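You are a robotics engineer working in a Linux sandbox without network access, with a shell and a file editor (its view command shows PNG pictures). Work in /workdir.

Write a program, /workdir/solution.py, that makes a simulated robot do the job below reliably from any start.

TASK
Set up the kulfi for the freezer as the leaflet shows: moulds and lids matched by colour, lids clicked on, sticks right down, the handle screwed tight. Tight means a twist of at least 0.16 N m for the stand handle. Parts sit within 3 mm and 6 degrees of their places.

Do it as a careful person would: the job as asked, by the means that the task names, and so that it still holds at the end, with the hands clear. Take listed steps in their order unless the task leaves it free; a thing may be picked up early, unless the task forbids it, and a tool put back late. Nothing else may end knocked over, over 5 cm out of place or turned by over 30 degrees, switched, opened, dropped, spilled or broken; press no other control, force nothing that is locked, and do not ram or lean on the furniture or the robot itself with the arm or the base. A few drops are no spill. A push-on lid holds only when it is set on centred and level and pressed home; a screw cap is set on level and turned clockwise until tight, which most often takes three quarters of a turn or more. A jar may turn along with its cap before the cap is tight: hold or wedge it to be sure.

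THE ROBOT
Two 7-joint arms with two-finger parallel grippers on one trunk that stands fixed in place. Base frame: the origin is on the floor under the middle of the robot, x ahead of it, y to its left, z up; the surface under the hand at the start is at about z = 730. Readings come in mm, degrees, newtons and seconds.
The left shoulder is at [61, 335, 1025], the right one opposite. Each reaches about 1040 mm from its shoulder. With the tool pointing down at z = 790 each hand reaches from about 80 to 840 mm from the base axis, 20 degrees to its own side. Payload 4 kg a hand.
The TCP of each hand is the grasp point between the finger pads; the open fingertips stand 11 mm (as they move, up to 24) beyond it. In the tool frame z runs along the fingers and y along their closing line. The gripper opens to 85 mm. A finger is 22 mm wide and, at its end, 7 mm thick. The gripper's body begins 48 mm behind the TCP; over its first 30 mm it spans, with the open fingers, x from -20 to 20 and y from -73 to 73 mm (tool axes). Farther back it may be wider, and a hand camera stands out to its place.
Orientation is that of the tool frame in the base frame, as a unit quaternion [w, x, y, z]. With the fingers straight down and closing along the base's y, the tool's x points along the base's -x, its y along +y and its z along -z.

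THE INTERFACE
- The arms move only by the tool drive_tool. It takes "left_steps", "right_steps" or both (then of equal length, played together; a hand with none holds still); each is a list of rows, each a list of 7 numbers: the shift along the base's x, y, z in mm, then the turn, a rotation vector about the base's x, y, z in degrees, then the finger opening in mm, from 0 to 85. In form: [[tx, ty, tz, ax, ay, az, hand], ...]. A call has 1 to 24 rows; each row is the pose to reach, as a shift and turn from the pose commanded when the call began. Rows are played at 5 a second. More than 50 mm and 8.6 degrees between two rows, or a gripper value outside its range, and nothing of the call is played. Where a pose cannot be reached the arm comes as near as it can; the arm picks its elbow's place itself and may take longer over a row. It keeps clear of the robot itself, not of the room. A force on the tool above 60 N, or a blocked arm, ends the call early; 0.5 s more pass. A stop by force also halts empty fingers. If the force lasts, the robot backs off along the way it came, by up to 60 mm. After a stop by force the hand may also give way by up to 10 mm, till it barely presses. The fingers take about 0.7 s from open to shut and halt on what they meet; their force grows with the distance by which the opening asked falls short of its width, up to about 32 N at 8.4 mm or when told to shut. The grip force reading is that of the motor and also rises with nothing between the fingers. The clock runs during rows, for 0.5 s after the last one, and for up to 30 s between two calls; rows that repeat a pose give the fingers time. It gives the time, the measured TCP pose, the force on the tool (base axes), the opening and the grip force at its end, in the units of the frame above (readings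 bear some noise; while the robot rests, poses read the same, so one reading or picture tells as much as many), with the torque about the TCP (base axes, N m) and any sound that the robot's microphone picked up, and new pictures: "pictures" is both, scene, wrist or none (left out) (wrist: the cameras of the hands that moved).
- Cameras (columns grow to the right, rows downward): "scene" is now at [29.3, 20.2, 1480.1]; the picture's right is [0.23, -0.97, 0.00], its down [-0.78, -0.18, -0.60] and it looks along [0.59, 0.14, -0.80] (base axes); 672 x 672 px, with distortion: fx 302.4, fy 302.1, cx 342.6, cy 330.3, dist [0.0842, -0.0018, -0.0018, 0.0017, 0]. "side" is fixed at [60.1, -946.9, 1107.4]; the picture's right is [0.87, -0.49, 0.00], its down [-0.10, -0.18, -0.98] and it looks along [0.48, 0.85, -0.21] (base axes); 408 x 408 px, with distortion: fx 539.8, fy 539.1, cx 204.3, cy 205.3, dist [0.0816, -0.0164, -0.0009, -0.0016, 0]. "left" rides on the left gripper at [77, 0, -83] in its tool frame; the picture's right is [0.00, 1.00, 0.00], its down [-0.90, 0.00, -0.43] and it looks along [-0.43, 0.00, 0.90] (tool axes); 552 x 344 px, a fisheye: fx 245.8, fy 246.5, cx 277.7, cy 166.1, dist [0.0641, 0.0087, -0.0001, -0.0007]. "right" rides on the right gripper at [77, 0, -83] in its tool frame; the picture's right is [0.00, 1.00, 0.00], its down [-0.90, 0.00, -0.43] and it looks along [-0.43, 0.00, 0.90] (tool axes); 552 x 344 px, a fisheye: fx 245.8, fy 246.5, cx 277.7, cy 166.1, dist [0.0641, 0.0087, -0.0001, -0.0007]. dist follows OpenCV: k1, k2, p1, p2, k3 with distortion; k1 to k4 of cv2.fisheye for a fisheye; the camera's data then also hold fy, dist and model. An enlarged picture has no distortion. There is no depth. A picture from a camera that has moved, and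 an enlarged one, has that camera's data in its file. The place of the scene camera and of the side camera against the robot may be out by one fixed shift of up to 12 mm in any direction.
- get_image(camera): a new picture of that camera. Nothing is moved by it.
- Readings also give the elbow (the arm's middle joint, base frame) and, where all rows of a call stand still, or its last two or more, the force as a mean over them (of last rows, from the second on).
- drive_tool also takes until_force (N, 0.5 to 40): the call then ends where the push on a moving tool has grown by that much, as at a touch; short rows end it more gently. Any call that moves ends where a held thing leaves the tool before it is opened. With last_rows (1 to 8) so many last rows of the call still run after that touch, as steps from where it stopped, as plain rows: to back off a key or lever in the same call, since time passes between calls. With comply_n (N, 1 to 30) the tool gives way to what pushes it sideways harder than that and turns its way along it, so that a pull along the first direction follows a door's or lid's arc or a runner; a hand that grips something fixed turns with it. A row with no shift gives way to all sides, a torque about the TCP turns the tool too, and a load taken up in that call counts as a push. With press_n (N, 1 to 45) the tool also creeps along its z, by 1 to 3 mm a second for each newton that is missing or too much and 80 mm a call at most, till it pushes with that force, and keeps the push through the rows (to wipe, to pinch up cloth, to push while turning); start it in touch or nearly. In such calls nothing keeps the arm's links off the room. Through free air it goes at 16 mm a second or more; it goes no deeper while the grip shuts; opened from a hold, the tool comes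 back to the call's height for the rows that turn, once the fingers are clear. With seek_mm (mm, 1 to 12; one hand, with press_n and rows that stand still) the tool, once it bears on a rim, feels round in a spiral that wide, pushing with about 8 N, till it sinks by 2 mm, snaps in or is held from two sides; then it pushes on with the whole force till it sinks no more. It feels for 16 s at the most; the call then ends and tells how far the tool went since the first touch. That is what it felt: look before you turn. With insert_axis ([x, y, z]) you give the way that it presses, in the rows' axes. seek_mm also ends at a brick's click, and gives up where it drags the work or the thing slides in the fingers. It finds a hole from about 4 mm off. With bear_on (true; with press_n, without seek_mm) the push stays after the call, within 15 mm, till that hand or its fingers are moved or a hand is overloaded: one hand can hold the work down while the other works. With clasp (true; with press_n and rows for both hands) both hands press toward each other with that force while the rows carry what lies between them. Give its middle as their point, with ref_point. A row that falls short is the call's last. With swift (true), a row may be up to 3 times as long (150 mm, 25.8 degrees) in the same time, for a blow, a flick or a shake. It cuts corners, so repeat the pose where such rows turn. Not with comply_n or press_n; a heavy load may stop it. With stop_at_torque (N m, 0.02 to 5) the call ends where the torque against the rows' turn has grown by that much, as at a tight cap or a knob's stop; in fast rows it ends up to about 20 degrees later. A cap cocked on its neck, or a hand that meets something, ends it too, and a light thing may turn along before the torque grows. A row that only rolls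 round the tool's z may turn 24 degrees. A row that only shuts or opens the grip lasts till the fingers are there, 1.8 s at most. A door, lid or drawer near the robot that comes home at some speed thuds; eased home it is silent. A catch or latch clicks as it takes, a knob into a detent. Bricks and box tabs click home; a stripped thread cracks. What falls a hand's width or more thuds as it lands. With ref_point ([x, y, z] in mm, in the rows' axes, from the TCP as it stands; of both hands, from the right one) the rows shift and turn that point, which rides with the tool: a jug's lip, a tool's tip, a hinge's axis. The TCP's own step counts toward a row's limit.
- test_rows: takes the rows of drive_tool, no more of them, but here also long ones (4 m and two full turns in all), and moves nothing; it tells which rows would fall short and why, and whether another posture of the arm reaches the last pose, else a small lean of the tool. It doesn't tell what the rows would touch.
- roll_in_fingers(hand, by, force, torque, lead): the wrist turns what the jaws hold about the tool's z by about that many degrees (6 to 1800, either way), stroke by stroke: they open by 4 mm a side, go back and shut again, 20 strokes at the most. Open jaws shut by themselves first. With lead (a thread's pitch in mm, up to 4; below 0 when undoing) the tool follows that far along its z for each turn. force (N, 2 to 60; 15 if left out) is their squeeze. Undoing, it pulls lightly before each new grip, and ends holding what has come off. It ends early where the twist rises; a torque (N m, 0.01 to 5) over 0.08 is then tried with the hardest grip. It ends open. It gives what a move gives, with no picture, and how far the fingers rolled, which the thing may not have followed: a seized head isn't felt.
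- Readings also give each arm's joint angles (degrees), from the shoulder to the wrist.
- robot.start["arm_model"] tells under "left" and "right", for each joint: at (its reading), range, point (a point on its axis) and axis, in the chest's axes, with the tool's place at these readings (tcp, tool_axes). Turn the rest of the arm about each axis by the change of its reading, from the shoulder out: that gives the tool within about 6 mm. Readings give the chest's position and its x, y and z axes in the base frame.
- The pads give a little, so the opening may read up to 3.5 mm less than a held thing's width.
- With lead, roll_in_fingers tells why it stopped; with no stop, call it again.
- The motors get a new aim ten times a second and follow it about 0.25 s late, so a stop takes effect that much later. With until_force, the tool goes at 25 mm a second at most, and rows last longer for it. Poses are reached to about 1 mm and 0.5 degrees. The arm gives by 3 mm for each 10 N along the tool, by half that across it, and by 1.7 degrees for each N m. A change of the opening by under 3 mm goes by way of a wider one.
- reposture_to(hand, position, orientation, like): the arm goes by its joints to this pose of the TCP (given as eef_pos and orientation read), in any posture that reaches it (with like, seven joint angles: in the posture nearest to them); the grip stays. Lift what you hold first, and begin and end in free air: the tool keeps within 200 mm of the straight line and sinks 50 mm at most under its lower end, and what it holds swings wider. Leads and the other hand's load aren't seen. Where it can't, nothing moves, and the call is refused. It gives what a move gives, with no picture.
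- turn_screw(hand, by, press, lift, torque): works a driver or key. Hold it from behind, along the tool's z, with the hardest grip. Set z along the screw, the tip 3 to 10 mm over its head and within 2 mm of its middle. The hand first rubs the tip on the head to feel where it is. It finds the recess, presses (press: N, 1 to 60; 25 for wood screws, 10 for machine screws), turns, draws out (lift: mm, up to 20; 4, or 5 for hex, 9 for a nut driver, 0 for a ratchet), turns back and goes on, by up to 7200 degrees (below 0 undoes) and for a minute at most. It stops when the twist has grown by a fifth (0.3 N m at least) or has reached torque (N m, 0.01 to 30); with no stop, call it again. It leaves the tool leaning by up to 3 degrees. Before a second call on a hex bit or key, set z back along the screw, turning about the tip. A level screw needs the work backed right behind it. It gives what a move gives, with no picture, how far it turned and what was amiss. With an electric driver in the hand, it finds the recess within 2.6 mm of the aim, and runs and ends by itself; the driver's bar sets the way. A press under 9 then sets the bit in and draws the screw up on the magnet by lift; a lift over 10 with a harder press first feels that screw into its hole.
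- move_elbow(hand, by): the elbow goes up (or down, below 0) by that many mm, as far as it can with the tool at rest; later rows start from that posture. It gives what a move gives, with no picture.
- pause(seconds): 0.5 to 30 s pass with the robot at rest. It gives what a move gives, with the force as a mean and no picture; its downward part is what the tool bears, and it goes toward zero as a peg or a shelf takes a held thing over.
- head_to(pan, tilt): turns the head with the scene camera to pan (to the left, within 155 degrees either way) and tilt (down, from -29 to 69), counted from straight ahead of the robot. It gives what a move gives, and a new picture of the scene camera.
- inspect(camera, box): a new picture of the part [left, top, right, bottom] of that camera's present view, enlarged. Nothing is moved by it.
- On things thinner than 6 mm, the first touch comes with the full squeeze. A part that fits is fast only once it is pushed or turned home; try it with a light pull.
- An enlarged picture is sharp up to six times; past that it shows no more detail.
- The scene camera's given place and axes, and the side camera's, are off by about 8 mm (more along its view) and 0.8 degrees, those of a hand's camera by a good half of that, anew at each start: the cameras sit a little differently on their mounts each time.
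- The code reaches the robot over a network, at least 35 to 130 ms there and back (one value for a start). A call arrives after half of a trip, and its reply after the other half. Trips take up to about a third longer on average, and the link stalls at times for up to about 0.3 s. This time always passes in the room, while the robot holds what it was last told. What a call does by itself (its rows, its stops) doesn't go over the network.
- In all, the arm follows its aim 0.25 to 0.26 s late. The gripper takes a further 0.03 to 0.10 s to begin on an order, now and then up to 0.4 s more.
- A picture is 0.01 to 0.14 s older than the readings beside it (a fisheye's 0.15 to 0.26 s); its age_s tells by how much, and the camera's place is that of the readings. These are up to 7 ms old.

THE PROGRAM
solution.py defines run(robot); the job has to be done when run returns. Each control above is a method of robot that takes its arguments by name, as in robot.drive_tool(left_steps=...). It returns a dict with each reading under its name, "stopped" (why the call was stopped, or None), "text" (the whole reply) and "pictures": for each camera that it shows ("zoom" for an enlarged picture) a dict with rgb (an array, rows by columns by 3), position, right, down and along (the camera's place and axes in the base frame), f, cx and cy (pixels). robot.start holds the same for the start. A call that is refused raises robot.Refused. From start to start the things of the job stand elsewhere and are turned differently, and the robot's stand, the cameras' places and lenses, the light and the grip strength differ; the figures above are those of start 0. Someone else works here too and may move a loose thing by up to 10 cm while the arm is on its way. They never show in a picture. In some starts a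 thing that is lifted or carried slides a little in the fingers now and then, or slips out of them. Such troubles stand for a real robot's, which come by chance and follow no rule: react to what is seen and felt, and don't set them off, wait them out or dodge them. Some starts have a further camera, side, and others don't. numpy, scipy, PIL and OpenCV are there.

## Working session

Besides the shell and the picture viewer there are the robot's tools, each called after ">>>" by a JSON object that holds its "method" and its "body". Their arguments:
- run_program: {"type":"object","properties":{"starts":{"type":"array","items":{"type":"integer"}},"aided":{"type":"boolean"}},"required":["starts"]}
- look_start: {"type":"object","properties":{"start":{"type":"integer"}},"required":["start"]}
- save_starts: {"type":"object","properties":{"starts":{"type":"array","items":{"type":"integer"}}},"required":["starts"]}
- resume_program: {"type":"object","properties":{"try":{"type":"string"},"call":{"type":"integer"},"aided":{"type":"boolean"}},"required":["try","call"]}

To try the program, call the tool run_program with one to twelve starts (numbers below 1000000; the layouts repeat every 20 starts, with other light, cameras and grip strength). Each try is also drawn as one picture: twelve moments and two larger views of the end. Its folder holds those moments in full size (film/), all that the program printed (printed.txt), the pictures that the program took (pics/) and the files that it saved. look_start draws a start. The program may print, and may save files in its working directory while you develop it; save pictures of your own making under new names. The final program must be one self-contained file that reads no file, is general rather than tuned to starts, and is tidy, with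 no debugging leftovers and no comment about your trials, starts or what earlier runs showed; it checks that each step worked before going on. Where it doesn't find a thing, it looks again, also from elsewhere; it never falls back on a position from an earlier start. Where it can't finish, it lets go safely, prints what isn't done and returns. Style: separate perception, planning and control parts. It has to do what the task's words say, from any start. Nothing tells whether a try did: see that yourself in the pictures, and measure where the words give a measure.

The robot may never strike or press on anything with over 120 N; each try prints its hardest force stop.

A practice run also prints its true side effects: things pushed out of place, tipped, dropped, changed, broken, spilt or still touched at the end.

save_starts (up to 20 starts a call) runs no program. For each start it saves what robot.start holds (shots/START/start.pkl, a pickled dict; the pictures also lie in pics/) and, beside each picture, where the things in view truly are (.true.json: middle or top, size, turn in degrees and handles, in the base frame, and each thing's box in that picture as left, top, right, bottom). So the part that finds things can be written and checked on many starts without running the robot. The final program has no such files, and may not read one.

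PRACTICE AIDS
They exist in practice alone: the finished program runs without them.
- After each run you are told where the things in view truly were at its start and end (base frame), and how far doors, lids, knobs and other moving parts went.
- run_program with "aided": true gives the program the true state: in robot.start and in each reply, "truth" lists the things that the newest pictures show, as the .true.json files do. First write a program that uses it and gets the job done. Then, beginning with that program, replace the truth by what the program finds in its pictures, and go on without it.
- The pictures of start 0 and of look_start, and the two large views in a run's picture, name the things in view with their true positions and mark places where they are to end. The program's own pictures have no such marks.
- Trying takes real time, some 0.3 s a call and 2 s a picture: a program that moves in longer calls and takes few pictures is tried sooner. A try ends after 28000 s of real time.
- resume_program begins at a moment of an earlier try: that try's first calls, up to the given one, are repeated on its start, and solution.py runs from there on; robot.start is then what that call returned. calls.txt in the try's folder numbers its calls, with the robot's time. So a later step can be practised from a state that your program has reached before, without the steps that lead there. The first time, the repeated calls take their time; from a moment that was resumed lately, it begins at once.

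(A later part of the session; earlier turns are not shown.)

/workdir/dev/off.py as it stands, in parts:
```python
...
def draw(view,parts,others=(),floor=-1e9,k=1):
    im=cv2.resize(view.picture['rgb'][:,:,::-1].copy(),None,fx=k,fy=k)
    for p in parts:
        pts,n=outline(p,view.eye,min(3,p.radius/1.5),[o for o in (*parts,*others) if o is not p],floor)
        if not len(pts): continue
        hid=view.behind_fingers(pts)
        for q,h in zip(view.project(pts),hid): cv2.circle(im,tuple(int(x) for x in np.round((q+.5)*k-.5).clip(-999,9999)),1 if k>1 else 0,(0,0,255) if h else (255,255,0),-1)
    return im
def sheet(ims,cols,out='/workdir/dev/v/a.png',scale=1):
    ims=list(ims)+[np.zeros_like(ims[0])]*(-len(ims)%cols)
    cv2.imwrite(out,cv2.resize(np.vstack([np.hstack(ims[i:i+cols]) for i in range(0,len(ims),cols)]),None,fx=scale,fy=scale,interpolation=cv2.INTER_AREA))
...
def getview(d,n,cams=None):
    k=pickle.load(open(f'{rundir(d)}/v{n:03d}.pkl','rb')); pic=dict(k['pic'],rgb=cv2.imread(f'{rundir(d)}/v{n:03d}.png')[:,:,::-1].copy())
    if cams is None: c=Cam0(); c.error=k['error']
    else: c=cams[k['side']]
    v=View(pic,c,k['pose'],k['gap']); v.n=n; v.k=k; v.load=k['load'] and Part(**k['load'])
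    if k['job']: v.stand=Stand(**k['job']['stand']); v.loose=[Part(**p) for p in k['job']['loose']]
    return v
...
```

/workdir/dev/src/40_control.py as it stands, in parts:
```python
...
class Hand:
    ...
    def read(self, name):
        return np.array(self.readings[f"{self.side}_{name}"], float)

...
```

```bash
cd /workdir/dev; cat src/30_planning.py src/40_control.py
```

```text
# ======================================================================================
# Planning: which hand, which grip and which way, clear of everything that was seen
# ======================================================================================

WRIST = 309.5                                   # from the TCP back to the wrist joint
REACH = 727.0                                   # from the shoulder to the wrist joint


@dataclass(frozen=True)
class Grip:
    height: float                               # of the grip, above the part's foot
    depth: float                                # of the grip, beyond the TCP
    width: float                                # the opening that is read with the part held
    wide: float                                 # the opening for coming down over the part
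    loose: float                                # the opening for letting go
    entry: float                                # how far above its seat the part first meets it
    standoff: float                             # how far back the hand stands to see the seat
    ceiling: float                              # the TCP's greatest height on the way
    lean: float                                 # the lean that is liked best


GRIPS = {"mould": Grip(86, 4, 39.5, 58, 50, 51, 45, TABLE + 220, 15),
         "lid": Grip(6.5, 0, 48, 62, 55, 10.5, 60, TABLE + 160, 15),
         "stick": Grip(113, 10, 5.7, 22, 16, 72, 11, TABLE + 298, 10),
         "handle": Grip(109, 12, 30.6, 48, 44, 13, 125, TABLE + 296, 5)}


def grip_offset(kind, lean):
    """Where the grip lies in the tool frame. A lid is taken with the pads' lowest corner."""
    grip = GRIPS[kind]
    if kind != "lid":
        return np.array([0.0, 0.0, grip.depth])
    across = -7 * min(1.0, lean / 35)
    below = grip.height - 2.0 - (11 + across) * np.sin(np.radians(lean))
    return np.array([across, 0.0, fingertip(grip.width) - below / np.cos(np.radians(lean))])


def grip_pose(part, yaw, lean):
    pose = np.array([0, 0, 0, yaw, lean, 0.0])
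    pose[:3] = part.at(GRIPS[part.kind].height) - tool_axes(pose) @ grip_offset(part.kind, lean)
    return pose


def shifted(pose, shift):
    return pose + np.r_[shift, 0, 0, 0]


def at_height(pose, height):
    return np.r_[pose[:2], height, pose[3:]]


def pose_from(position, axes, near_yaw):
    yaw, pitch, roll = Rotation.from_matrix(axes * [1, -1, -1]).as_euler("ZYX", degrees=True)
    return np.r_[position, near_yaw + (yaw - near_yaw + 180) % 360 - 180, -pitch, roll]


def heading(shoulder, point):
    return float(np.degrees(np.arctan2(point[1] - shoulder[1], point[0] - shoulder[0])))


def stretch(shoulder, pose):
    return float(np.linalg.norm(pose[:3] - WRIST * tool_axes(pose)[:, 2] - shoulder))


def gripper_points(gap):
    """Points on the faces of the gripper's boxes, in the tool frame."""
    points = []
    for low, high in gripper_boxes(gap):
        spacing = 7 if high[2] > -30 else 16
        counts = np.ceil((high - low) / spacing).astype(int) + 1
        cells = np.stack(np.meshgrid(*map(np.linspace, low, high, counts)), -1).reshape(-1, 3)
        points.append(cells[((cells == low) | (cells == high)).any(1)])
    return np.concatenate(points)


def columns_of(parts):
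    """Upright columns (x, y, radius, top) that enclose the parts and their racks."""
    columns = []
    for part in parts:
        if part.tilt > 10:
            columns += [(*part.at(h)[:2], part.radius + 2, part.at(h)[2] + part.radius)
                        for h in np.linspace(0, part.length, 9)]
        elif part.kind == "lid":
            columns += [(*part.foot[:2], part.radius, part.foot[2] + 12),
                        (*part.foot[:2], 9, part.foot[2] + part.length)]
        else:
            top = part.at(part.length)
            columns.append((*top[:2], part.radius + apart(top, part.foot) / 2, top[2]))
            if part.kind == "stick":
                columns.append((*part.foot[:2], 27, TABLE + RACK_HEIGHT))
    return np.array(columns).reshape(-1, 4)


def gaps_to(points, columns):
    """How far each point is beside and above each of the columns that are near."""
    low, high = points.min(0) - 60, points.max(0) + 60
    near = columns[((columns[:, :2] + columns[:, 2:3] > low[:2])
                    & (columns[:, :2] - columns[:, 2:3] < high[:2])).all(1)]
    beside = np.hypot(points[:, :1] - near[:, 0], points[:, 1:2] - near[:, 1]) - near[:, 2]
    return beside, points[:, 2:] - near[:, 3]


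def clearance(pose, body, columns):
    """The least distance of the tool's points from the columns, at this pose and above it."""
    points = body @ tool_axes(pose).T + pose[:3]
    points = points[points[:, 2] < columns[:, 3].max() + 30]
    return float(np.maximum(*gaps_to(points, columns)).min(initial=30)) if len(points) else 30.0


def ways_to_grip(shoulders, part, gap, columns):
    """{(side, lean): (cost, pose)}: the best turn of the hand for each lean that will do."""
    body, ways = gripper_points(gap), {}
    for side, shoulder in shoulders.items():
        for lean in range(0, 56, 5):
            best = (np.inf, None)
            for turn in sorted(range(-90, 91, 10), key=abs):
                pose = grip_pose(part, heading(shoulder, part.foot) + turn, lean)
                reach = max(stretch(shoulder, at_height(pose, height))
                            for height in (pose[2], GRIPS[part.kind].ceiling))
                cost = 0.03 * abs(turn) + 0.1 * max(0.0, reach - 690)
                if reach < REACH and cost < best[0]:
                    room = clearance(pose, body, columns)
                    cost += 0.12 * max(0.0, 12 - room) ** 2
                    if room > 0.5 and cost < best[0]:
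                        best = (cost, pose)
            if best[1] is not None:
                ways[side, lean] = best
    return ways


def screw_stroke(shoulder, handle, lean):
    """The widest stroke in which the hand can turn the handle at this lean (0: none)."""
    ahead = heading(shoulder, handle.foot)
    for stroke in (180, 120, 90, 60):
        ends = [grip_pose(handle, ahead + side * stroke / 2, lean) for side in (-1, 1)]
        if max(stretch(shoulder, shifted(pose, 6 * UP)) for pose in ends) < REACH - 15:
            return stroke
    return 0


@dataclass
class Transfer:
    cost: float
    side: str
    part: Part
    slot: int
    take: np.ndarray
    put: np.ndarray


def plan_transfer(shoulders, stand, kind, parts, columns_without, busy_side):
    """Pairs the parts with the empty places, and returns the easiest transfer of them."""
    grip, slots = GRIPS[kind], stand.vacancies(kind)
    seats = [stand.seat(kind, slot) for slot in slots]
    takes = [ways_to_grip(shoulders, part, grip.wide, columns_without(part)) for part in parts]
    puts = [ways_to_grip(shoulders, seat, grip.loose, columns_without(None)) for seat in seats]
    costs, transfers = np.full((len(parts), len(seats)), 1e3), {}
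    for i, j in np.ndindex(costs.shape):
        for side, lean in takes[i].keys() & puts[j].keys() if parts[i].name == seats[j].name else ():
            cost = 0.15 * abs(lean - grip.lean) + 0.01 * max(0, lean - grip.lean - 10) ** 2
            cost += 1.5 * (side != busy_side)
            if kind == "handle":
                cost += 900 / (screw_stroke(shoulders[side], seats[j], lean) + 0.1)
            (first, take), (second, put) = takes[i][side, lean], puts[j][side, lean]
            if cost + first + second < costs[i, j]:
                costs[i, j] = cost + first + second
                transfers[i, j] = Transfer(costs[i, j], side, parts[i], slots[j], take, put)
    chosen = [transfers[pair] for pair in zip(*linear_sum_assignment(costs)) if pair in transfers]
    return min(chosen, key=lambda transfer: transfer.cost, default=None)


def clear_height(pose, body, columns):
    """The TCP's least height at which the tool's points pass well over all that is near."""
    points = body @ tool_axes(pose).T + pose[:3] * [1, 1, 0]
    points = points[points[:, 2] < 170]
    beside, above = gaps_to(points, columns)
    return 15 + max(TABLE + RACK_HEIGHT - points[:, 2].min(), -above[beside < 12].min(initial=np.inf))


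def plan_way(start, goal, body, columns):
    """Waypoints to a pose: up as far as need be, across, and straight down."""
    nearer, farther = sorted((start, goal), key=lambda pose: pose[0])
    ways = []
    for corners in ([start, goal], [start, np.r_[nearer[0], farther[1:]], goal]):
        height = max(clear_height(pose, body, columns) for a, b in zip(corners, corners[1:])
                     for pose in np.linspace(a, b, int(apart(a, b) / 15 + abs(b - a)[3:].max() / 8) + 2))
        way = [at_height(pose, max(pose[2], height)) for pose in corners]
        ways.append((height + 40 * len(corners), way + [goal]))
    return min(ways, key=lambda way: way[0])[1]


def upright_pose(pose, load, foot):
    """The pose next to the given one that stands the load upright with its foot at a point."""
    axes = tool_axes(pose)
    axis = axes @ load.axis
    axes = turn_by(unit(np.cross(axis, UP)) * np.degrees(np.arccos(np.clip(axis[2], -1, 1)))) @ axes
    return pose_from(foot - axes @ load.foot, axes, pose[3])


def plan_look(shoulder, camera, target, distance, lean, spin):
    """A pose that has the target in the picture, leaning out farther if the reach needs it."""
    sight = camera.axes[2] - 0.14 * camera.axes[1]
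    for lean in range(lean, 66, 5):
        axes = tool_axes([0, 0, 0, heading(shoulder, target), lean, 0]) @ turn_by(-spin * UP)
        position = target - axes @ (camera.offset + distance * unit(sight))
        pose = pose_from(position, axes, 0.0)
        if stretch(shoulder, pose) < REACH - 25 and position[2] > TABLE + 190:
            return pose
    return None


# ======================================================================================
# Control: one hand
# ======================================================================================

GIVE = 0.6                                      # mm that the arm yields to a push of 1 N


class Slipped(Trouble):
    """What the hand held is gone."""


class Hand:
    def __init__(self, robot, side, readings):
        self.robot, self.side, self.readings = robot, side, readings
        model = robot.start["arm_model"][side]
        chest = np.array(readings["chest axes"]).T
        self.shoulder = readings["chest position"] + chest @ model["point"][1]
        self.yaw = 0.0
        self.yaw = self.pose[3]
        middle_yaw = self.yaw - model["at"][6] * np.sign(model["axis"][6][2])
        self.yaw -= 360 * round(middle_yaw / 360)           # keeps the last joint off its ends
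        self.aim = self.pose                                # the pose that the arm was last told
        self.camera = Camera(robot.start["pictures"][side], self.pose)
        self.opening = min(self.read("finger_gap"), 85.0)
        self.load = None                                    # the part held, in the tool frame
        self.parked = False
        self.heard_snap = False

    def read(self, name):
        return np.array(self.readings[f"{self.side}_{name}"], float)

    @property
    def pose(self):
        axes = Rotation.from_quat(np.roll(self.read("orientation"), -1)).as_matrix()
        return pose_from(self.read("eef_pos"), axes, self.yaw)

    @property
    def push(self):
        return float(self.read("wrist_force")[2])

    @property
    def held(self):
        pose = self.pose
        return self.load.moved(pose[:3], tool_axes(pose))

    @held.setter
    def held(self, part):
        pose = self.pose
        self.load = part.moved(-pose[:3], tool_axes(pose).T, pose[:3])

    def body(self):
        """Points on the gripper and on its load, in the tool frame."""
        if self.load is None:
            return gripper_points(self.opening)
        rims = [self.load.at(height) + self.load.radius * self.load.axes @ bearing(angle)
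                for height in np.linspace(0, self.load.length, 6) for angle in range(0, 360, 30)]
        return np.r_[gripper_points(GRIPS[self.load.kind].width), rims]

    def drive(self, poses, **options):
        """Plays up to 24 poses as one call. Returns why it stopped, if it did."""
        back = tool_axes(self.aim).T
        rows = [[*(pose - self.aim)[:3], *Rotation.from_matrix(tool_axes(pose) @ back).as_rotvec(True),
                 self.opening] for pose in poses]
        reply = self.robot.drive_tool(**{f"{self.side}_steps": np.array(rows).tolist()}, **options)
        self.readings.update(reply)
        self.parked = False
        self.heard_snap |= any(sound in str(reply.get("heard")) for sound in ("snap", "click"))
        self.yaw = min(poses, key=lambda pose: abs((pose[3] - self.pose[3] + 180) % 360 - 180))[3]
        miss = self.pose - poses[-1]
        if "press_n" in options:
            self.aim = np.r_[poses[-1][:2], self.pose[2] - GIVE * self.push, self.pose[3:]]
        elif reply["stopped"] or np.abs(miss).max() > 12:
            self.aim = self.pose
        else:
            self.aim = poses[-1] + 0.3 * miss * np.any(np.array(rows)[:, :6])
        if self.load is not None and self.read("finger_gap") < GRIPS[self.load.kind].width - 4:
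            lost, self.load = self.held, None
            raise Slipped(f"the {lost.name} slipped out of the {self.side} hand")
        return reply["stopped"]

    def follow(self, waypoints, step=45.0, turn=7.5, rest=0, **options):
        """Goes through the waypoints in straight lines. Returns why it stopped short, if it did."""
        poses, last = [], self.aim
        for pose in waypoints:
            change = pose - last
            length = max(np.linalg.norm(change[:3]) / step, np.linalg.norm(change[3:]) / turn)
            if length > 0.02 or pose is waypoints[-1]:
                poses += list(np.linspace(last, pose, int(length) + 2)[1:])
                last = pose
        poses += poses[-1:] * rest
        for first in range(0, len(poses), 24):
            piece = poses[first:first + 24]
            stopped = self.drive(piece, **options)
            miss = np.abs(piece[-1] - self.pose)
            if stopped or miss[:3].max() > 12 or miss[3:].max() > 4:
                return stopped or "out of reach"
        return None

    def go(self, *waypoints, **options):
        stopped = self.follow(waypoints, **options)
        if stopped:
            raise Trouble(f"the {self.side} hand was stopped: {stopped}")

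    def trim(self, foot, tolerance):
        """Brings the load's foot over a point, more exactly than a single move does."""
        for _ in range(4):
            if apart(foot, self.held.foot) < tolerance:
                break
            self.drive([shifted(self.aim, 0.7 * (foot - self.held.foot))] * 2)

    def set_fingers(self, opening):
        self.opening = opening
        if opening > 0:
            self.load = None
        self.drive([self.aim])

    def press(self, force, poses=None, **options):
        """Presses straight down, in place or while it goes through the poses."""
        return self.drive(poses or [self.aim] * 8, press_n=force, insert_axis=[0, 0, -1], **options)

    def look(self, centre=None, radius=0.0, size=280):
        """An enlarged picture of a ball, or else of a square of this size from the far edge."""
        middle = int(self.camera.lens["cx"])
        box = [middle - size // 2, 0, middle + size // 2, size]
        if centre is not None:
            box = self.camera.box_round(self.pose, centre, radius)
        picture = self.robot.inspect(camera=self.side, box=box)["pictures"]["zoom"]
        return View(picture, self.camera, self.pose, float(self.read("finger_gap")))
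```

```bash
cd /workdir/dev; cat src/50_job.py; cat dbg.py build.sh lg.sh off.py
```

```text
# ======================================================================================
# Control: the job
# ======================================================================================

SEARCH_AREA = grid(np.arange(450, 1060, 2.5), np.arange(-450, 780, 2.5))
STATIONS = {"left": [(520, 480, 1130, 0, 32, 0), (630, 330, 1090, 0, 8, 0), (520, 160, 1130, 0, 32, 0)],
            "right": [(630, -250, 1090, 0, 8, 0), (520, -160, 1130, 0, 32, 0), (620, -30, 1080, 0, 8, 0)]}
PARKS = {"left": (400, 430, 1120, 0, 25, 0), "right": (400, -430, 1120, 0, 25, 0)}
SETTLE = 3                                      # rows at rest before a picture
PITCH = 1.25                                    # of the handle's thread
HOLD_DOWN = 9.0                                 # the push on the handle while it is turned
TIGHT = 0.32                                    # N m, with a good margin over the 0.16 asked for


class Job:
    def __init__(self, robot):
        readings = dict(robot.start)
        self.hands = {side: Hand(robot, side, readings) for side in SIDES}
        self.stand = Stand(TABLE * UP, 0.0)
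        self.loose = []
        self.board = np.zeros((0, 4))
        self.calibrated = set()
        self.busy_side = None

    # ---- getting about -----------------------------------------------------------------

    def scenery(self, but=None):
        parts = [*self.stand.frame(), *self.stand.contents(), *self.loose]
        return [part for part in parts if part is not but]

    def columns(self, but=None):
        stud = (*self.stand.middle[:2], 14, TABLE + STUD_TOP)
        return np.r_[columns_of(self.scenery(but)), [stud], self.board]

    def travel(self, hand, goal, **options):
        goal = np.array(goal, float)
        hand.go(*plan_way(hand.pose, goal, hand.body(), self.columns()), **options)

    def park(self, hand):
        if not hand.parked:
            self.travel(hand, PARKS[hand.side])
            hand.parked = True

    def take_turn(self, side):
        """Gets the other hand out of the way."""
        for hand in self.hands.values():
            if hand.side != side:
                self.park(hand)
        self.busy_side = side
        return self.hands[side]

    # ---- looking round -----------------------------------------------------------------

    def survey(self):
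        """Looks at the whole table with both hands and finds everything anew."""
        views = []
        for side in SIDES:
            hand = self.take_turn(side)
            hand.opening = 85.0
            for station in STATIONS[side]:
                self.travel(hand, station, rest=SETTLE)
                views.append(hand.look())
            if side not in self.calibrated:
                self.calibrate(hand, views)
        find_stand(views, self.stand, SEARCH_AREA)
        fit_stand(views, self.stand, windows=(5, 3, 2.5))
        self.board = find_board(views, self.stand, SEARCH_AREA)
        self.loose = find_standing(views, self.stand, self.board, SEARCH_AREA)

    def calibrate(self, hand, views):
        """Finds how the hand's camera sits on its mount, from the stand seen in several ways."""
        if not self.calibrated:
            find_stand(views, self.stand, SEARCH_AREA)
        views = [view for view in views if view.camera is hand.camera]
        rings = self.stand.middle + SEATS["ring"] * UP
        for distance, lean, spin in ((290, 5, 70), (250, 10, 0), (290, 5, -70)):
            pose = plan_look(hand.shoulder, hand.camera, rings, distance, lean, spin)
            if pose is not None:
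                self.travel(hand, pose, rest=SETTLE)
                views.append(hand.look(rings, 115))
        if not fit_stand(views, self.stand, calibrate=True, windows=(30, 20, 12, 6, 3, 2.5)):
            raise Trouble(f"the {hand.side} camera does not make out the stand")
        self.calibrated.add(hand.side)

    def refind_stand(self, hand):
        """Looks for the stand from higher up, round where it last was."""
        rings = self.stand.middle + SEATS["ring"] * UP
        lean = int(max(hand.pose[4], 20))
        pose = plan_look(hand.shoulder, hand.camera, rings + 50 * bearing(180), 400, lean, 0)
        self.travel(hand, STATIONS[hand.side][-1] if pose is None else pose, rest=SETTLE)
        view = hand.look(size=300)
        span = np.arange(-220, 221, 2.5)
        find_stand([view], self.stand, grid(rings[0] + span, rings[1] + span))
        fit_stand([view], self.stand)

    # ---- taking a part and putting it in -----------------------------------------------

    def pick(self, hand, part, pose):
        grip, others = GRIPS[part.kind], self.scenery(but=part)
        hand.opening = grip.wide
        hover = part.at(part.length)[2] + 48
        self.travel(hand, at_height(pose, hover), rest=SETTLE)
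        view = hand.look(part.at(0.85 * part.length), 55)
        seen = fit_standing([view], find_near(view, part, others, hidden_below(part)), others)
        if seen.score < 0.5:
            raise Trouble(f"the {part.name} is no longer where it was seen")
        pose = grip_pose(seen, pose[3], pose[4])
        hand.go(at_height(pose, hover - 12), pose, step=10, until_force=6)
        hand.set_fingers(0)
        if abs(hand.read("finger_gap") - grip.width) > 3.5:
            raise Trouble(f"the fingers did not close on the {part.name}")
        self.loose.remove(part)
        hand.held = squared_up(seen, hand.pose, grip.height)

    def measure_load(self, hand, view):
        """Measures how the load sits in the fingers. Returns how far its foot was off."""
        before = hand.held
        grip_point = before.at(GRIPS[before.kind].height)
        if before.kind == "stick":
            held = find_tip(view, before, grip_point)
        else:
            held = find_held(view, before, grip_point, self.scenery())
        if held.score > (0.3 if before.kind == "stick" else 0.5):
            hand.held = held
        return float(np.linalg.norm(hand.held.foot - before.foot))

    def measure_seat(self, hand, view, slot):
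        """The load as it would be when seated, or None if its place does not show."""
        kind = hand.load.kind
        if kind in ("mould", "handle"):
            return self.stand.seat(kind, slot) if fit_stand([view], self.stand, [hand.held]) else None
        under = self.stand.seat(STEPS[STEPS.index(kind) - 1], slot)
        others = [part for part in self.scenery() if apart(part.foot, under.foot) > 1] + [hand.held]
        floor = under.at(under.length - 20)[2]
        under = fit([view], [find_near(view, under, others, floor, radius=6)],
                    freedom_of(3, 3, 0.5, 0, 0, 0), others, floor, windows=(8, 5, 3, 2.5))[0]
        if under.score < 0.45:
            return None
        return Part(kind, hand.load.colour, np.r_[under.foot[:2], TABLE + SEATS[kind]])

    def sight(self, hand, slot, pose):
        """Stops short of the seat to measure both it and the load. Returns the load as seated."""
        kind, grip = hand.load.kind, GRIPS[hand.load.kind]
        for _ in range(5):
            seat = self.stand.seat(kind, slot)
            post = upright_pose(pose, hand.load, seat.at(grip.entry + 22) - grip.standoff * bearing(pose[3]))
            post[2] = max(post[2], clear_height(post, hand.body(), self.columns()))
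            self.travel(hand, post, rest=SETTLE)
            view = hand.look(size=330)
            if kind in ("lid", "stick"):
                fit_stand([view], self.stand, [hand.held])
            if kind == "stick":
                view = hand.look(hand.held.foot, 48)
            off = self.measure_load(hand, view)
            seat = self.measure_seat(hand, view, slot)
            if seat is None:
                self.refind_stand(hand)
            elif off < 4:
                return seat
        raise Trouble(f"the place for the {hand.load.name} cannot be made out")

    def insert(self, hand, seat, pose, feel):
        """Lowers the load into its seat. Returns whether it got right down."""
        grip = GRIPS[seat.kind]
        entry = seat.at(grip.entry + 4)
        hand.heard_snap = False
        above = upright_pose(pose, hand.load, entry)
        self.travel(hand, shifted(above, 14 * UP), step=25)
        if not hand.follow([above], step=5, until_force=4):
            hand.trim(entry, 1.2 if seat.kind == "mould" else 0.7)

        def proud():
            return hand.held.foot[2] - seat.foot[2]

        def lower():
            bottom = shifted(hand.aim, -(proud() + 9) * UP)
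            return hand.follow([bottom], step=2.5 if grip.entry < 20 else 4.5, until_force=4)

        touched = lower()
        if seat.kind == "lid":
            if not hand.heard_snap:
                hand.press(15, **({"seek_mm": 3} if feel else {}))
            if not hand.heard_snap and proud() < 7:
                hand.press(21)
            return hand.heard_snap or abs(proud()) < 1.0
        allowed = 8 if seat.kind == "handle" else 4
        if feel and allowed < proud() < grip.entry + 3:
            hand.press(9, seek_mm=4)
            touched = lower()
        return bool(touched) and proud() < allowed

    def put_in(self, hand, slot, pose):
        kind = hand.load.kind
        for attempt in range(4):
            seat = self.sight(hand, slot, pose)
            if self.insert(hand, seat, pose, feel=attempt > 1):
                break
        else:
            raise Trouble(f"the {seat.name} does not go into its place")
        if kind == "handle":
            self.screw(hand)
            self.stand.has_handle = True
        else:
            self.stand.slots[slot].append(kind)
        hand.set_fingers(GRIPS[kind].loose)
        hand.drive([shifted(hand.pose, rise * UP) for rise in (10, 35)])

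    # ---- the handle --------------------------------------------------------------------

    def screw(self, hand):
        """Turns the handle, which is held on the stud, clockwise in strokes till it is tight.

        The hand presses down while it turns, which keeps the stand from turning along.
        """
        grip, handle = GRIPS["handle"], self.stand.seat("handle", None)
        lean, level = hand.pose[4], hand.pose[2]
        ahead, stroke = heading(hand.shoulder, handle.foot), screw_stroke(hand.shoulder, handle, lean)
        first, last = ahead + stroke / 2, ahead - stroke / 2
        turned = 0.0
        while turned < 2700:
            start = hand.pose[3]
            stopped = hand.press(HOLD_DOWN, self.round_knob(hand, last, 8), stop_at_torque=0.22)
            turned += start - hand.pose[3]
            if stopped and self.tighten(hand, last - 25):
                return
            if hand.pose[3] < last + 15:
                hand.set_fingers(grip.loose)
                goal = at_height(grip_pose(handle, first, lean), level - turned / 360 * PITCH)
                yaws = np.linspace(hand.pose[3], first, 14)[1:]
                hand.drive([at_height(grip_pose(handle, yaw, lean), goal[2]) for yaw in yaws] + [goal],
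                           swift=True)
                hand.set_fingers(0)
                hand.held = handle.moved((hand.pose - grip_pose(handle, first, lean)) [:3] * UP)
        raise Trouble("the handle does not come tight")

    def round_knob(self, hand, yaw, step):
        """Poses that take the hand round the handle's axis to this yaw."""
        start, axis = hand.aim, hand.held.at(GRIPS["handle"].height)
        count = min(24, int(np.ceil(abs(yaw - start[3]) / step)))
        return [np.r_[axis + turn_by(turn * UP) @ (start[:3] - axis), start[3] + turn, start[4:]]
                for turn in np.linspace(0, yaw - start[3], count + 1)[1:]]

    def tighten(self, hand, limit):
        """Turns on in small steps. Returns whether the twist got to TIGHT."""
        for _ in range(12):
            if hand.pose[3] < limit:
                break
            hand.press(HOLD_DOWN, self.round_knob(hand, hand.aim[3] - 2.5, 3) * 4)
            if hand.read("wrist_torque")[2] > TIGHT:
                return True
        return False

    # ---- the whole ---------------------------------------------------------------------

    def do_step(self, kind):
        shoulders = {side: hand.shoulder for side, hand in self.hands.items()}
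        while self.stand.vacancies(kind):
            parts = [part for part in self.loose if part.kind == kind]
            transfer = plan_transfer(shoulders, self.stand, kind, parts, self.columns, self.busy_side)
            if transfer is None:
                raise Trouble(f"no {kind} is in sight and in reach")
            hand = self.take_turn(transfer.side)
            self.pick(hand, transfer.part, transfer.take)
            self.put_in(hand, transfer.slot, transfer.put)

    def recover(self):
        for hand in self.hands.values():
            if hand.load is not None:
                raise Trouble("still holding")
        hand = self.hands[self.busy_side]
        if hand.opening == 0:
            hand.set_fingers(min(85.0, float(hand.read("finger_gap")) + 12))
        self.survey()

    def do_all(self):
        self.survey()
        for kind in STEPS:
            for attempt in range(3):
                try:
                    self.do_step(kind)
                    break
                except Trouble as trouble:
                    print(trouble)
                    self.recover()
            else:
                raise Trouble("gave up")
        self.take_turn(None)


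def run(robot):
    Job(robot).do_all()


# ---------------- development hooks ----------------
import pickle as _pk, time as _tm, traceback as _tb, json as _js
np.set_printoptions(suppress=True, precision=2, linewidth=220)
_LOG = open("log.txt", "w"); _S = {"n": 0, "r": None, "aided": False, "t0": _tm.time()}
def _log(*a):
    print("%6.1f" % (_S["r"]["t"] if _S["r"] else 0), *a, file=_LOG, flush=True)
def _p(p): return "%s(%.1f,%.1f,%.1f t%.1f s%.2f)" % (p.name, *p.foot, p.tilt, p.score)
_drive = Hand.drive
def _drive2(self, poses, **o):
    _S["r"] = self.readings
    try:
        out = _drive(self, poses, **o)
    finally:
        r = self.readings
        extra = [l[:150] for l in r["text"].split("\n") if not l.startswith(("t:", "left_", "right_", "chest", "head pan")) and "joints allow" not in l]
        _log(" drive", self.side[0], len(poses), o or "", "->", np.round(self.pose, 1), "miss", np.round((poses[-1] - self.pose)[:3], 1), "gap", float(self.read("finger_gap")), "F", self.read("wrist_force"), "Tz", float(self.read("wrist_torque")[2]), "elb", self.read("elbow").astype(int), *extra)
    return out
Hand.drive = _drive2
_look = Hand.look
def _look2(self, *a, **k):
    v = _look(self, *a, **k); _S["n"] += 1; v.n = _S["n"]
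    cv2.imwrite("v%03d.png" % v.n, v.picture["rgb"][:, :, ::-1])
    _pk.dump(dict(pic={k: x for k, x in v.picture.items() if k != "rgb"}, side=self.side, pose=v.pose, gap=v.gap, error=self.camera.error, load=None if self.load is None else vars(self.held), job=_state()), open("v%03d.pkl" % v.n, "wb"))
    _log("LOOK", v.n); return v
Hand.look = _look2
def _state():
    j = _S.get("job")
    return j and dict(stand=vars(j.stand), loose=[vars(p) for p in j.loose], board=j.board, errors={s: h.camera.error for s, h in j.hands.items()})
_init = Job.__init__
def _init2(self, robot):
    _init(self, robot); _S["job"] = self
Job.__init__ = _init2
_fit = fit
def fit(views, parts, *a, **k):
    r = _fit(views, parts, *a, **k)
    if len(parts) > 1: _log("   fit", [v.n for v in views], _p(r[0]), "moved", np.round(r[0].foot - parts[0].foot, 1), np.array([p.score for p in r]), views[0].camera.error if k.get("calibrate") else "")
    elif len(views) < 3 and "windows" in k and k["windows"] != (7, 4, 2.5, 2.5): _log("   fit", [v.n for v in views], _p(r[0]), "moved", np.round(r[0].foot - parts[0].foot, 1), "axis", np.round(np.degrees(r[0].axis[:2]), 1))
    return r
def _held(f):
    def g(view, part, *a):
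        r = f(view, part, *a); ax = tool_axes(view.pose)
        _log("   HELD", view.n, _p(r), "foot off (tool)", np.round((r.foot - part.foot) @ ax, 1), "turn", np.round(np.degrees(np.cross(part.axis, r.axis)) @ ax, 1)); return r
    return g
find_held, find_tip = _held(find_held), _held(find_tip)
def _wrap(name, show=lambda self, r: ""):
    if not hasattr(Job, name): return
    f = getattr(Job, name)
    def g(self, *a, **k):
        _log(">>", name, *[_p(x) if isinstance(x, Part) else x.side if isinstance(x, Hand) else np.round(x, 1) if isinstance(x, np.ndarray) else x if isinstance(x, (int, str, float)) else "" for x in a])
        try: r = f(self, *a, **k)
        except Exception as e:
            _log("!!", name, type(e).__name__, e); raise
        _log("<<", name, show(self, r)); return r
    setattr(Job, name, g)
_wrap("survey", lambda s, r: "stand %s %.1f board %d " % (s.stand.middle, s.stand.yaw, len(s.board)) + " ".join(_p(p) for p in s.loose))
for _n in ("pick", "put_in", "insert", "screw", "tighten", "inspect", "stand_up", "recover", "set_down", "sight", "refind_stand"): _wrap(_n)
_run = run
def run(robot):
    try: _run(robot)
    except Exception:
        _log(_tb.format_exc()); print(_tb.format_exc()[-150:])
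    _log("real", _tm.time() - _S["t0"])
#!/bin/bash
# build.sh [final] : joins the sources; without "final" the development hooks are appended
cd /workdir; cat dev/src/*.py > solution.py
[ "$1" = final ] || cat dev/dbg.py $1 >> solution.py
python3 -m py_compile solution.py
#!/bin/bash
# lg.sh run from to : compact log
sed -n "${2:-1},${3:-9999}p" /workdir/runs/$1*/log.txt | sed "s/ elb \[[^]]*\]//; s/stopped in row \([0-9]*\) ([a-z]* hand): the force on the tool changed.*/TOUCH \1/; s/{'until_force': \([0-9.]*\)}/uf\1/; s/, 'insert_axis': \[0, 0, -1\]//; s/  */ /g; s/; the commanded.*//" | cut -c1-${W:-230}
import sys,glob,json,time,pickle
import numpy as np
np.set_printoptions(suppress=True,precision=2,linewidth=200)
for f in sorted(glob.glob('/workdir/dev/src/*.py')): exec(compile(open(f).read(),f,'exec'))
def loadpic(path):
    d=json.load(open(path[:-4]+'.json'))
    d={k:(np.array(v) if isinstance(v,list) else v) for k,v in d.items()}
    d['rgb']=cv2.imread(path)[:,:,::-1].copy(); return d
class Cam0:
    def __init__(s): s.error=np.zeros(6)
def toolpose(p):
    a=np.radians(25.5); y=p['right']; z=np.cos(a)*p['along']-np.sin(a)*p['down']; x=np.cross(y,z)
    R=np.c_[x,y,z]; e=Rotation.from_matrix(R*[1,-1,-1]).as_euler('ZYX',degrees=True)
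    return np.r_[p['position']-R@[77,0,-83],e[0],-e[1],e[2]]
def mkview(path,cam,gap): p=loadpic(path); return View(p,cam,toolpose(p),gap)
def draw(view,parts,others=(),floor=-1e9,k=1):
    im=cv2.resize(view.picture['rgb'][:,:,::-1].copy(),None,fx=k,fy=k)
    for p in parts:
        pts,n=outline(p,view.eye,min(3,p.radius/1.5),[o for o in (*parts,*others) if o is not p],floor)
        if not len(pts): continue
        hid=view.behind_fingers(pts)
        for q,h in zip(view.project(pts),hid): cv2.circle(im,tuple(int(x) for x in np.round((q+.5)*k-.5).clip(-999,9999)),1 if k>1 else 0,(0,0,255) if h else (255,255,0),-1)
    return im
def sheet(ims,cols,out='/workdir/dev/v/a.png',scale=1):
    ims=list(ims)+[np.zeros_like(ims[0])]*(-len(ims)%cols)
    cv2.imwrite(out,cv2.resize(np.vstack([np.hstack(ims[i:i+cols]) for i in range(0,len(ims),cols)]),None,fx=scale,fy=scale,interpolation=cv2.INTER_AREA))
def rundir(r): return glob.glob(f'/workdir/runs/{r}')[0]
def getview(d,n,cams=None):
    k=pickle.load(open(f'{rundir(d)}/v{n:03d}.pkl','rb')); pic=dict(k['pic'],rgb=cv2.imread(f'{rundir(d)}/v{n:03d}.png')[:,:,::-1].copy())
    if cams is None: c=Cam0(); c.error=k['error']
    else: c=cams[k['side']]
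    v=View(pic,c,k['pose'],k['gap']); v.n=n; v.k=k; v.load=k['load'] and Part(**k['load'])
    if k['job']: v.stand=Stand(**k['job']['stand']); v.loose=[Part(**p) for p in k['job']['loose']]
    return v
def P_(p): return "%s(%.1f,%.1f,%.1f t%.1f s%.2f)" % (p.name, *p.foot, p.tilt, p.score)
```

```bash
cd /workdir/dev; grep -n "LOOK 4[0-9]\|LOOK 5[0-9]" ../runs/023_start23*/log.txt | head -30; ls ../runs/023_start23*; nproc
```

```text
341: 372.8 LOOK 40
356: 387.4 LOOK 41
364: 394.5 LOOK 42
366: 394.5 LOOK 43
380: 408.0 LOOK 44
388: 415.3 LOOK 45
390: 415.3 LOOK 46
404: 429.1 LOOK 47
412: 436.4 LOOK 48
414: 436.4 LOOK 49
429: 453.5 LOOK 50
437: 461.0 LOOK 51
439: 461.0 LOOK 52
443: 463.9 LOOK 53
445: 463.9 LOOK 54
461: 479.6 LOOK 55
469: 487.1 LOOK 56
471: 487.1 LOOK 57
475: 489.8 LOOK 58
477: 489.8 LOOK 59
calls.txt
film
film.png
log.txt
pics
printed.txt
solution.py
v001.pkl
v001.png
v002.pkl
v002.png
v003.pkl
v003.png
v004.pkl
v004.png
v005.pkl
v005.png
v006.pkl
v006.png
v007.pkl
v007.png
v008.pkl
v008.png
v009.pkl
v009.png
v010.pkl
v010.png
v011.pkl
v011.png
v012.pkl
v012.png
v013.pkl
v013.png
v014.pkl
v014.png
v015.pkl
v015.png
v016.pkl
v016.png
v017.pkl
v017.png
v018.pkl
v018.png
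v019.pkl
v019.png
v020.pkl
v020.png
v021.pkl
v021.png
v022.pkl
v022.png
v023.pkl
v023.png
v024.pkl
v024.png
v025.pkl
v025.png
v026.pkl
v026.png
v027.pkl
v027.png
v028.pkl
v028.png
v029.pkl
v029.png
v030.pkl
v030.png
v031.pkl
v031.png
v032.pkl
v032.png
v033.pkl
v033.png
v034.pkl
v034.png
v035.pkl
v035.png
v036.pkl
v036.png
v037.pkl
v037.png
v038.pkl
v038.png
v039.pkl
v039.png
v040.pkl
v040.png
v041.pkl
v041.png
v042.pkl
v042.png
v043.pkl
v043.png
v044.pkl
v044.png
v045.pkl
v045.png
v046.pkl
v046.png
v047.pkl
v047.png
v048.pkl
v048.png
v049.pkl
v049.png
v050.pkl
v050.png
v051.pkl
v051.png
v052.pkl
v052.png
v053.pkl
v053.png
v054.pkl
v054.png
v055.pkl
v055.png
v056.pkl
v056.png
v057.pkl
v057.png
v058.pkl
v058.png
v059.pkl
v059.png
v060.pkl
v060.png
v061.pkl
v061.png
2
```

```bash
cd /workdir/dev; grep "<< survey" ../runs/023_start23*/log.txt | tr ' ' '\n' | paste -sd' ' | grep -o "stick([^)]*)\|handle([^)]*)"; W=210 ./lg.sh 023_start23 336 470 | grep -v "sight\|insert\|put_in"
```

```text
handle(542.7,-20.9,731.4 t0.1 s0.92)
stick(549.8,-191.3,735.3 t2.2 s0.89)
stick(555.6,-262.5,735.5 t2.2 s0.89)
stick(558.3,-298.4,735.3 t2.2 s0.87)
stick(552.9,-226.8,735.3 t2.2 s0.86)
stick(547.1,-155.8,735.3 t2.0 s0.84)
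stick(544.5,-118.4,735.6 t2.4 s0.79)
 372.8 drive l 13 -> [678.9 107.4 977.4 -20.2 11.6 0.2] miss [ 0.5 0.4 -1. ] gap 5.9 F [0. 0. 0.4] Tz 0.0
 372.8 LOOK 39
 372.8 fit [39] base(690.3,38.8,730.0 t0.0 s0.95) moved [-1.1 -1.5 0. ] [0.95 0.95 0.97 1. 1. 0.97 0.66] 
 372.8 LOOK 40
 372.8 HELD 40 stick(680.4,106.9,855.0 t0.2 s0.58) foot off (tool) [-0. 0.4 -0. ] turn [-0.2 -0. -0. ]
 372.8 fit [40] green lid(689.4,102.8,812.1 t0.0 s0.71) moved [ 0.9 -1. -0.7] axis [0. 0.]
 374.8 drive l 3 -> [686.7 102.4 971.9 -20.2 11.6 0.2] miss [0.9 1. 0.5] gap 5.9 F [-0.5 0.1 1.3] Tz 0.02
 376.0 drive l 3 uf4 -> [687. 102.5 957.5 -20.2 11.6 0.2] miss [0.6 0.9 0.9] gap 5.9 F [ 0.2 0.3 -0.1] Tz 0.01
 376.9 drive l 2 -> [688.3 102.8 958.7 -20.2 11.6 0.2] miss [-0.2 0.9 0. ] gap 5.9 F [-0.9 -0.3 0. ] Tz 0.05
 381.2 drive l 19 uf4 -> [688.9 103.7 882.9 -20.2 11.6 0.2] miss [-0.7 -0.3 -9.5] gap 5.9 F [ 1. -0.5 1.4] Tz 0.0 TOUCH 19
 382.2 drive l 1 -> [687.9 103.4 882.9 -20.2 11.6 0.2] miss [1. 0.3 0. ] gap 15.9 F [-1. 0.5 -0.5] Tz -0.02
 383.2 drive l 2 -> [686.8 102.5 918.4 -20.2 11.6 0.2] miss [ 1.1 0.9 -0.5] gap 15.9 F [ 0.1 0.2 -0.8] Tz 0.0
 383.2 >> pick left stick(547.1,-155.8,735.3 t2.0 s0.84) [ 549.3 -155.4 857.8 -55.4 15. 0. ]
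 387.4 drive l 12 -> [ 547.6 -155.7 908.3 -55.6 15.1 0. ] miss [ 1.7 0.3 -0.1] gap 22.2 F [ 0.4 -0.2 -0.1] Tz -0.02
 387.4 LOOK 41
 387.4 fit [41] stick(547.7,-156.4,735.2 t2.3 s0.99) moved [ 0.5 -0.6 -0. ] axis [ 2. -1.2]
 390.1 drive l 6 uf6 -> [ 549.8 -157.2 858. -55.6 15.1 0. ] miss [ 0.3 0.6 -0.2] gap 22.2 F [ 0.9 0.2 -0.3] Tz 0.03
 391.3 drive l 1 -> [ 549.6 -157.3 858.1 -55.5 15.1 -0.1] miss [ 0.4 0.5 -0.2] gap 6.2 F [-1.8 -0.2 -0.2] Tz -0.04
 391.3 << pick 
 394.5 drive l 13 -> [622.1 77.8 975.3 -24.9 17.3 0.1] miss [ 1.3 -1.6 1.6] gap 6.2 F [ 0.1 0.3 -0.6] Tz -0.02
 394.5 LOOK 42
 394.5 fit [42] base(691.3,38.7,730.0 t0.0 s0.99) moved [ 1. -0.1 0. ] [0.99 1. 0.98 0.97 1. 1. 0.98] 
 394.5 LOOK 43
 394.5 HELD 43 stick(623.7,76.3,852.4 t0.5 s0.55) foot off (tool) [-0.8 0.8 -0.2] turn [-0.4 -0.4 -0.1]
 394.5 fit [43] orange lid(636.1,70.0,812.1 t0.0 s0.82) moved [-1.6 0.8 -0.7] axis [0. 0.]
 396.4 drive l 3 -> [632.3 71.6 971.8 -24.5 17.8 0.3] miss [ 1.3 -0.5 1.1] gap 6.2 F [ 0. -1.3 -0.1] Tz -0.02
 397.5 drive l 3 uf4 -> [633.7 71.6 959.1 -24.5 17.8 0.3] miss [-0.1 -0.5 -0.2] gap 6.2 F [-0.1 0.1 -0.3] Tz 0.02
 401.9 drive l 19 uf4 -> [634.5 70.7 882.9 -24.9 17.7 0.3] miss [-0.8 0.5 -9.2] gap 6.2 F [ 0.5 -0.1 1.4] Tz 0.0 TOUCH 19
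 402.9 drive l 1 -> [634.5 70.7 882.8 -24.9 17.7 0.3] miss [0. 0. 0.1] gap 16.3 F [ 0.2 0. -0.5] Tz 0.02
 404.0 drive l 2 -> [634.2 70.9 918.7 -24.9 17.7 0.3] miss [ 0.3 -0.2 -0.9] gap 16.3 F [-0.4 -0.2 -0.6] Tz -0.02
 404.0 >> pick left stick(549.8,-191.3,735.3 t2.2 s0.89) [ 551.7 -190.5 857.7 -57.2 20. 0. ]
 408.0 drive l 12 -> [ 550.5 -191.8 907.5 -56.8 19.9 -0.2] miss [1.2 1.3 0.8] gap 21.8 F [ 0.1 -1.3 -0.3] Tz -0.01
 408.0 LOOK 44
 408.0 fit [44] stick(550.3,-190.9,735.4 t2.1 s1.00) moved [ 0.5 -1.6 0.1] axis [ 2. -0.7]
 410.8 drive l 6 uf6 -> [ 553.3 -188.1 856.9 -57. 19.7 -0.2] miss [-0.9 -1.2 0.8] gap 21.8 F [0.9 0.3 1. ] Tz -0.02
 411.7 drive l 1 -> [ 553.2 -188.2 858.3 -57. 20.2 0.1] miss [-0.5 -0.8 -0.8] gap 5.9 F [-0.6 -0.7 0.2] Tz 0.01
 411.7 << pick 
 415.3 drive l 15 -> [732.8 77.1 977.4 -21.3 21.8 0.3] miss [-1.1 -1.4 -0.6] gap 5.9 F [-0.7 0.1 0.8] Tz -0.01
 415.3 LOOK 45
 415.3 fit [45] base(690.4,39.0,730.0 t0.0 s0.93) moved [-0.8 0.2 0. ] [0.93 0.08 0.04 0.9 0.97 0.97 0.96] 
 415.3 LOOK 46
 415.3 HELD 46 stick(736.0,76.2,854.6 t0.5 s0.72) foot off (tool) [-0.7 0.4 -0.3] turn [-0.2 -0.4 -0.1]
 415.3 fit [46] pink lid(747.2,69.8,812.8 t0.0 s0.48) moved [ 1.2 -0.6 -0. ] axis [0. 0.]
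 417.4 drive l 3 -> [742.8 72. 972.6 -21.4 22.2 0.6] miss [ 0.4 -0.7 0.2] gap 5.9 F [ 0.9 -0.5 -0.7] Tz 0.0
 418.6 drive l 3 uf4 -> [742.9 71.9 959.2 -21.2 22.3 0.1] miss [ 0.3 -0.6 -0.4] gap 5.9 F [-0.1 -0.4 0.2] Tz 0.01
 423.0 drive l 19 uf4 -> [742.1 70.5 883. -21.2 22.6 0.2] miss [ 1. 1. -9.5] gap 5.9 F [ 0.4 0.2 -0.5] Tz 0.01 TOUCH 19
 423.9 drive l 1 -> [742.2 70.5 882.8 -21.1 22.2 -0.1] miss [-0.1 0. 0.2] gap 16.4 F [-1.2 0.7 -0.3] Tz 0.02
 425.1 drive l 2 -> [743.3 70.3 918. -21. 21.8 -0.3] miss [-1.1 0.2 -0.2] gap 16.4 F [-0.4 -0.9 -0.6] Tz 0.02
 425.1 >> pick left stick(552.9,-226.8,735.3 t2.2 s0.86) [ 554.3 -225.6 857.3 -58.9 25. 0. ]
 429.1 drive l 13 -> [ 555.2 -224.9 908.7 -58.7 24.8 -0.1] miss [-0.9 -0.7 -0.5] gap 21.8 F [ 0.4 -0.5 0. ] Tz -0.03
 429.1 LOOK 47
 429.1 fit [47] stick(555.6,-223.8,735.4 t3.1 s0.97) moved [6.7 2. 0. ] axis [-1.5 -2.7]
 431.8 drive l 6 uf6 -> [ 551.2 -225.3 857.5 -58.7 24.7 -0. ] miss [-0.8 -0.1 -0.2] gap 21.8 F [ 0.2 0.2 -0.8] Tz 0.01
 433.0 drive l 1 -> [ 551.3 -225.2 857.5 -58.7 24.7 -0. ] miss [-0.6 -0.2 -0.2] gap 5.9 F [0. 1. 0.2] Tz 0.0
 433.0 << pick 
 436.4 drive l 14 -> [730.8 12.2 975. -15.8 26.2 0.2] miss [-0.5 -0.7 1.2] gap 5.9 F [0.7 0.4 0.4] Tz 0.01
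 436.4 LOOK 48
 436.4 fit [48] base(691.0,39.6,730.0 t0.0 s0.97) moved [0.6 0.7 0. ] [0.97 0.97 1. 0. 0.95 0.92 0.97] 
 436.4 LOOK 49
 436.4 HELD 49 stick(733.6,12.1,852.8 t0.8 s0.77) foot off (tool) [-1.4 -0.4 -0.7] turn [ 0.2 -0.8 0.1]
 436.4 fit [49] orange lid(746.6,7.6,812.8 t0.0 s0.57) moved [ 1. -0.6 -0. ] axis [0. 0.]
 438.6 drive l 3 -> [743.3 9.1 972. -15.5 26.9 -0.3] miss [-0.9 -0.3 0.1] gap 5.9 F [ 0. -0.2 0.6] Tz -0.02
 439.7 drive l 3 uf4 -> [742.5 8.5 958.3 -15.7 26.9 -0.2] miss [-0.1 0.3 -0.2] gap 5.9 F [ 1.2 -0.2 0.6] Tz 0.0
 444.2 drive l 19 uf4 -> [742. 8.6 882.2 -15.7 26.9 -0.2] miss [ 0.5 0.1 -9.2] gap 5.9 F [-0.2 0. 0.5] Tz 0.0 TOUCH 19
 445.1 drive l 1 -> [742. 8.6 882. -15.7 26.9 -0.2] miss [0. 0. 0.2] gap 15.9 F [ 0.4 -0.1 0.3] Tz 0.0
 446.1 drive l 2 -> [742.2 9.2 916.5 -15.5 26.8 -0.3] miss [-0.2 -0.6 0.5] gap 15.9 F [ 0. 0.1 -0.3] Tz 0.02
 450.1 drive l 15 -> [ 400. 429.7 1119.9 0.1 25.2 -0. ] miss [0. 0.3 0.1] gap 15.9 F [ 0.7 0.1 -0.4] Tz -0.02
 450.1 >> pick right stick(558.3,-298.4,735.3 t2.2 s0.87) [ 560.9 -302.6 858.1 64.1 10. 0. ]
 453.5 drive r 14 -> [ 559.6 -300.8 910.1 64.2 10.2 -0. ] miss [ 1.3 -1.8 -1.9] gap 21.5 F [ 0.5 -0.2 -0.3] Tz -0.01
 453.5 LOOK 50
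 453.5 fit [50] stick(547.0,-307.2,734.9 t3.3 s0.96) moved [ -3.3 -11.8 -0.3] axis [1. 3.2]
 456.4 drive r 6 uf6 -> [ 549.4 -302.4 858.1 64.2 10.1 0.1] miss [-1.2 -0.1 -0.5] gap 21.5 F [ 0.4 -0.2 0.1] Tz -0.02
 457.4 drive r 1 -> [ 549.5 -302.5 858.3 64.2 10.1 -0.1] miss [-0.9 0.1 -0.6] gap 6.2 F [ 0.3 -0.8 -0.1] Tz 0.01
 457.4 << pick 
 461.0 drive r 15 -> [628.1 -0.2 979.7 30.4 13.3 -0.2] miss [-2.7 1.8 -2.2] gap 6.2 F [-0.1 0.5 0.1] Tz -0.02
 461.0 LOOK 51
 461.0 fit [51] base(690.6,40.4,730.0 t0.0 s0.98) moved [-0.4 0.8 0. ] [0.98 0.98 1. 0.95 0.98 1. 0.97] 
 461.0 LOOK 52
 461.0 HELD 52 stick(640.9,6.9,857.0 t6.5 s0.81) foot off (tool) [12.8 -0. 2.3] turn [ 0. 6.6 -0. ]
 461.0 fit [52] pink lid(636.2,9.3,812.1 t0.0 s0.71) moved [-1.9 -0.5 -0.7] axis [0. 0.]
 463.9 drive r 6 -> [627.4 2.1 979. 30.3 6.8 0.2] miss [-1.3 0.8 -1.4] gap 6.2 F [ 0.1 -0.1 -0.6] Tz 0.01
 463.9 LOOK 53
 463.9 fit [53] base(690.4,40.4,730.0 t0.0 s0.99) moved [-0.2 0. 0. ] [0.99 0.98 1. 0.98 1. 0.98 0.98] 
 463.9 LOOK 54
 463.9 HELD 54 stick(627.2,2.9,855.4 t0.4 s0.80) foot off (tool) [-0.4 -0.4 -0. ] turn [ 0.2 -0.2 0. ]
 463.9 fit [54] pink lid(635.9,9.1,812.4 t0.0 s0.65) moved [ 1. 1.2 -0.4] axis [0. 0.]
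 466.3 drive r 3 -> [634.9 8.8 973.3 30.7 6.9 -0.2] miss [ 0.4 -0. 0.3] gap 6.2 F [-0.3 0.8 -0.6] Tz 0.01
 467.5 drive r 3 uf4 -> [634.3 8.6 959.8 30.7 6.9 -0.4] miss [ 1. 0.2 -0.2] gap 6.2 F [ 0.3 -0.8 0.6] Tz 0.02
 468.4 drive r 2 -> [635. 10.2 959.7 30.7 6.9 -0.4] miss [ 0.7 -1.1 -0.2] gap 6.2 F [-0.3 0.3 0.4] Tz -0.01
 469.4 drive r 2 -> [635.2 8.9 959.7 30.7 6.9 -0.2] miss [ 0.5 -0.2 -0.2] gap 6.2 F [-0.4 0.2 -1.2] Tz 0.03
 473.8 drive r 19 uf4 -> [635.9 9.2 883.4 30.7 6.9 -0.4] miss [-0.3 -0.4 -8.9] gap 6.2 F [0.6 0. 0.5] Tz 0.0 TOUCH 19
 475.4 drive r 1 -> [635.9 9.2 883.1 30.7 6.9 -0.4] miss [0. 0. 0.3] gap 15.7 F [ 0.7 -0.3 0.7] Tz 0.0
 476.4 drive r 2 -> [635.1 9.4 916.5 30.7 6.8 -0.2] miss [ 0.8 -0.2 1.6] gap 15.7 F [ 0.1 0.2 -1.4] Tz 0.01
 476.4 >> pick right stick(555.6,-262.5,735.5 t2.2 s0.89) [ 556.6 -265.5 858.1 8.2 15. 0. ]
 479.6 drive r 12 -> [ 556. -264.7 906.6 8.2 15.2 0.3] miss [ 0.6 -0.8 1.8] gap 22.2 F [-0.3 0.8 0.6] Tz 0.0
 479.6 LOOK 55
 479.6 fit [55] stick(541.5,-261.9,735.4 t3.8 s1.00) moved [-4.1 0.6 -0.1] axis [ 3.3 -2. ]
 482.5 drive r 6 uf6 -> [ 544.2 -266.3 858.5 8.2 15.1 0.3] miss [ 1.3 0.2 -0.7] gap 22.2 F [ 0.7 -0.6 0.1] Tz -0.03
 483.7 drive r 1 -> [ 544.2 -265.9 858.6 8.2 15.2 0.4] miss [ 0.9 -0.3 -0.6] gap 5.8 F [0.5 1.1 0.5] Tz 0.01
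 483.7 << pick 
 487.1 drive r 14 -> [677.3 -29.8 977.2 26.1 18.4 -0.1] miss [-0.6 0.5 0.1] gap 5.8 F [0.3 0.3 0.5] Tz 0.01
 487.1 LOOK 56
 487.1 fit [56] base(690.3,40.6,730.0 t0.0 s0.95) moved [-0.1 0.2 0. ] [0.95 1. 0.94 1. 1. 0.96 0.98] 
```

```bash
cd /workdir/dev; cat > t7.py <<'E'
exec(open('off.py').read())
ims=[]
for n in (38,41,44,47,50,55):
    v=getview('023_start23*',n); im=draw(v,[p for p in v.loose if p.kind=='stick'])
    cv2.putText(im,str(n),(5,20),0,.7,(0,0,255),2); ims.append(cv2.resize(im,(448,448)))
sheet(ims,3)
E
python3 t7.py
```

```text
(no output)
```

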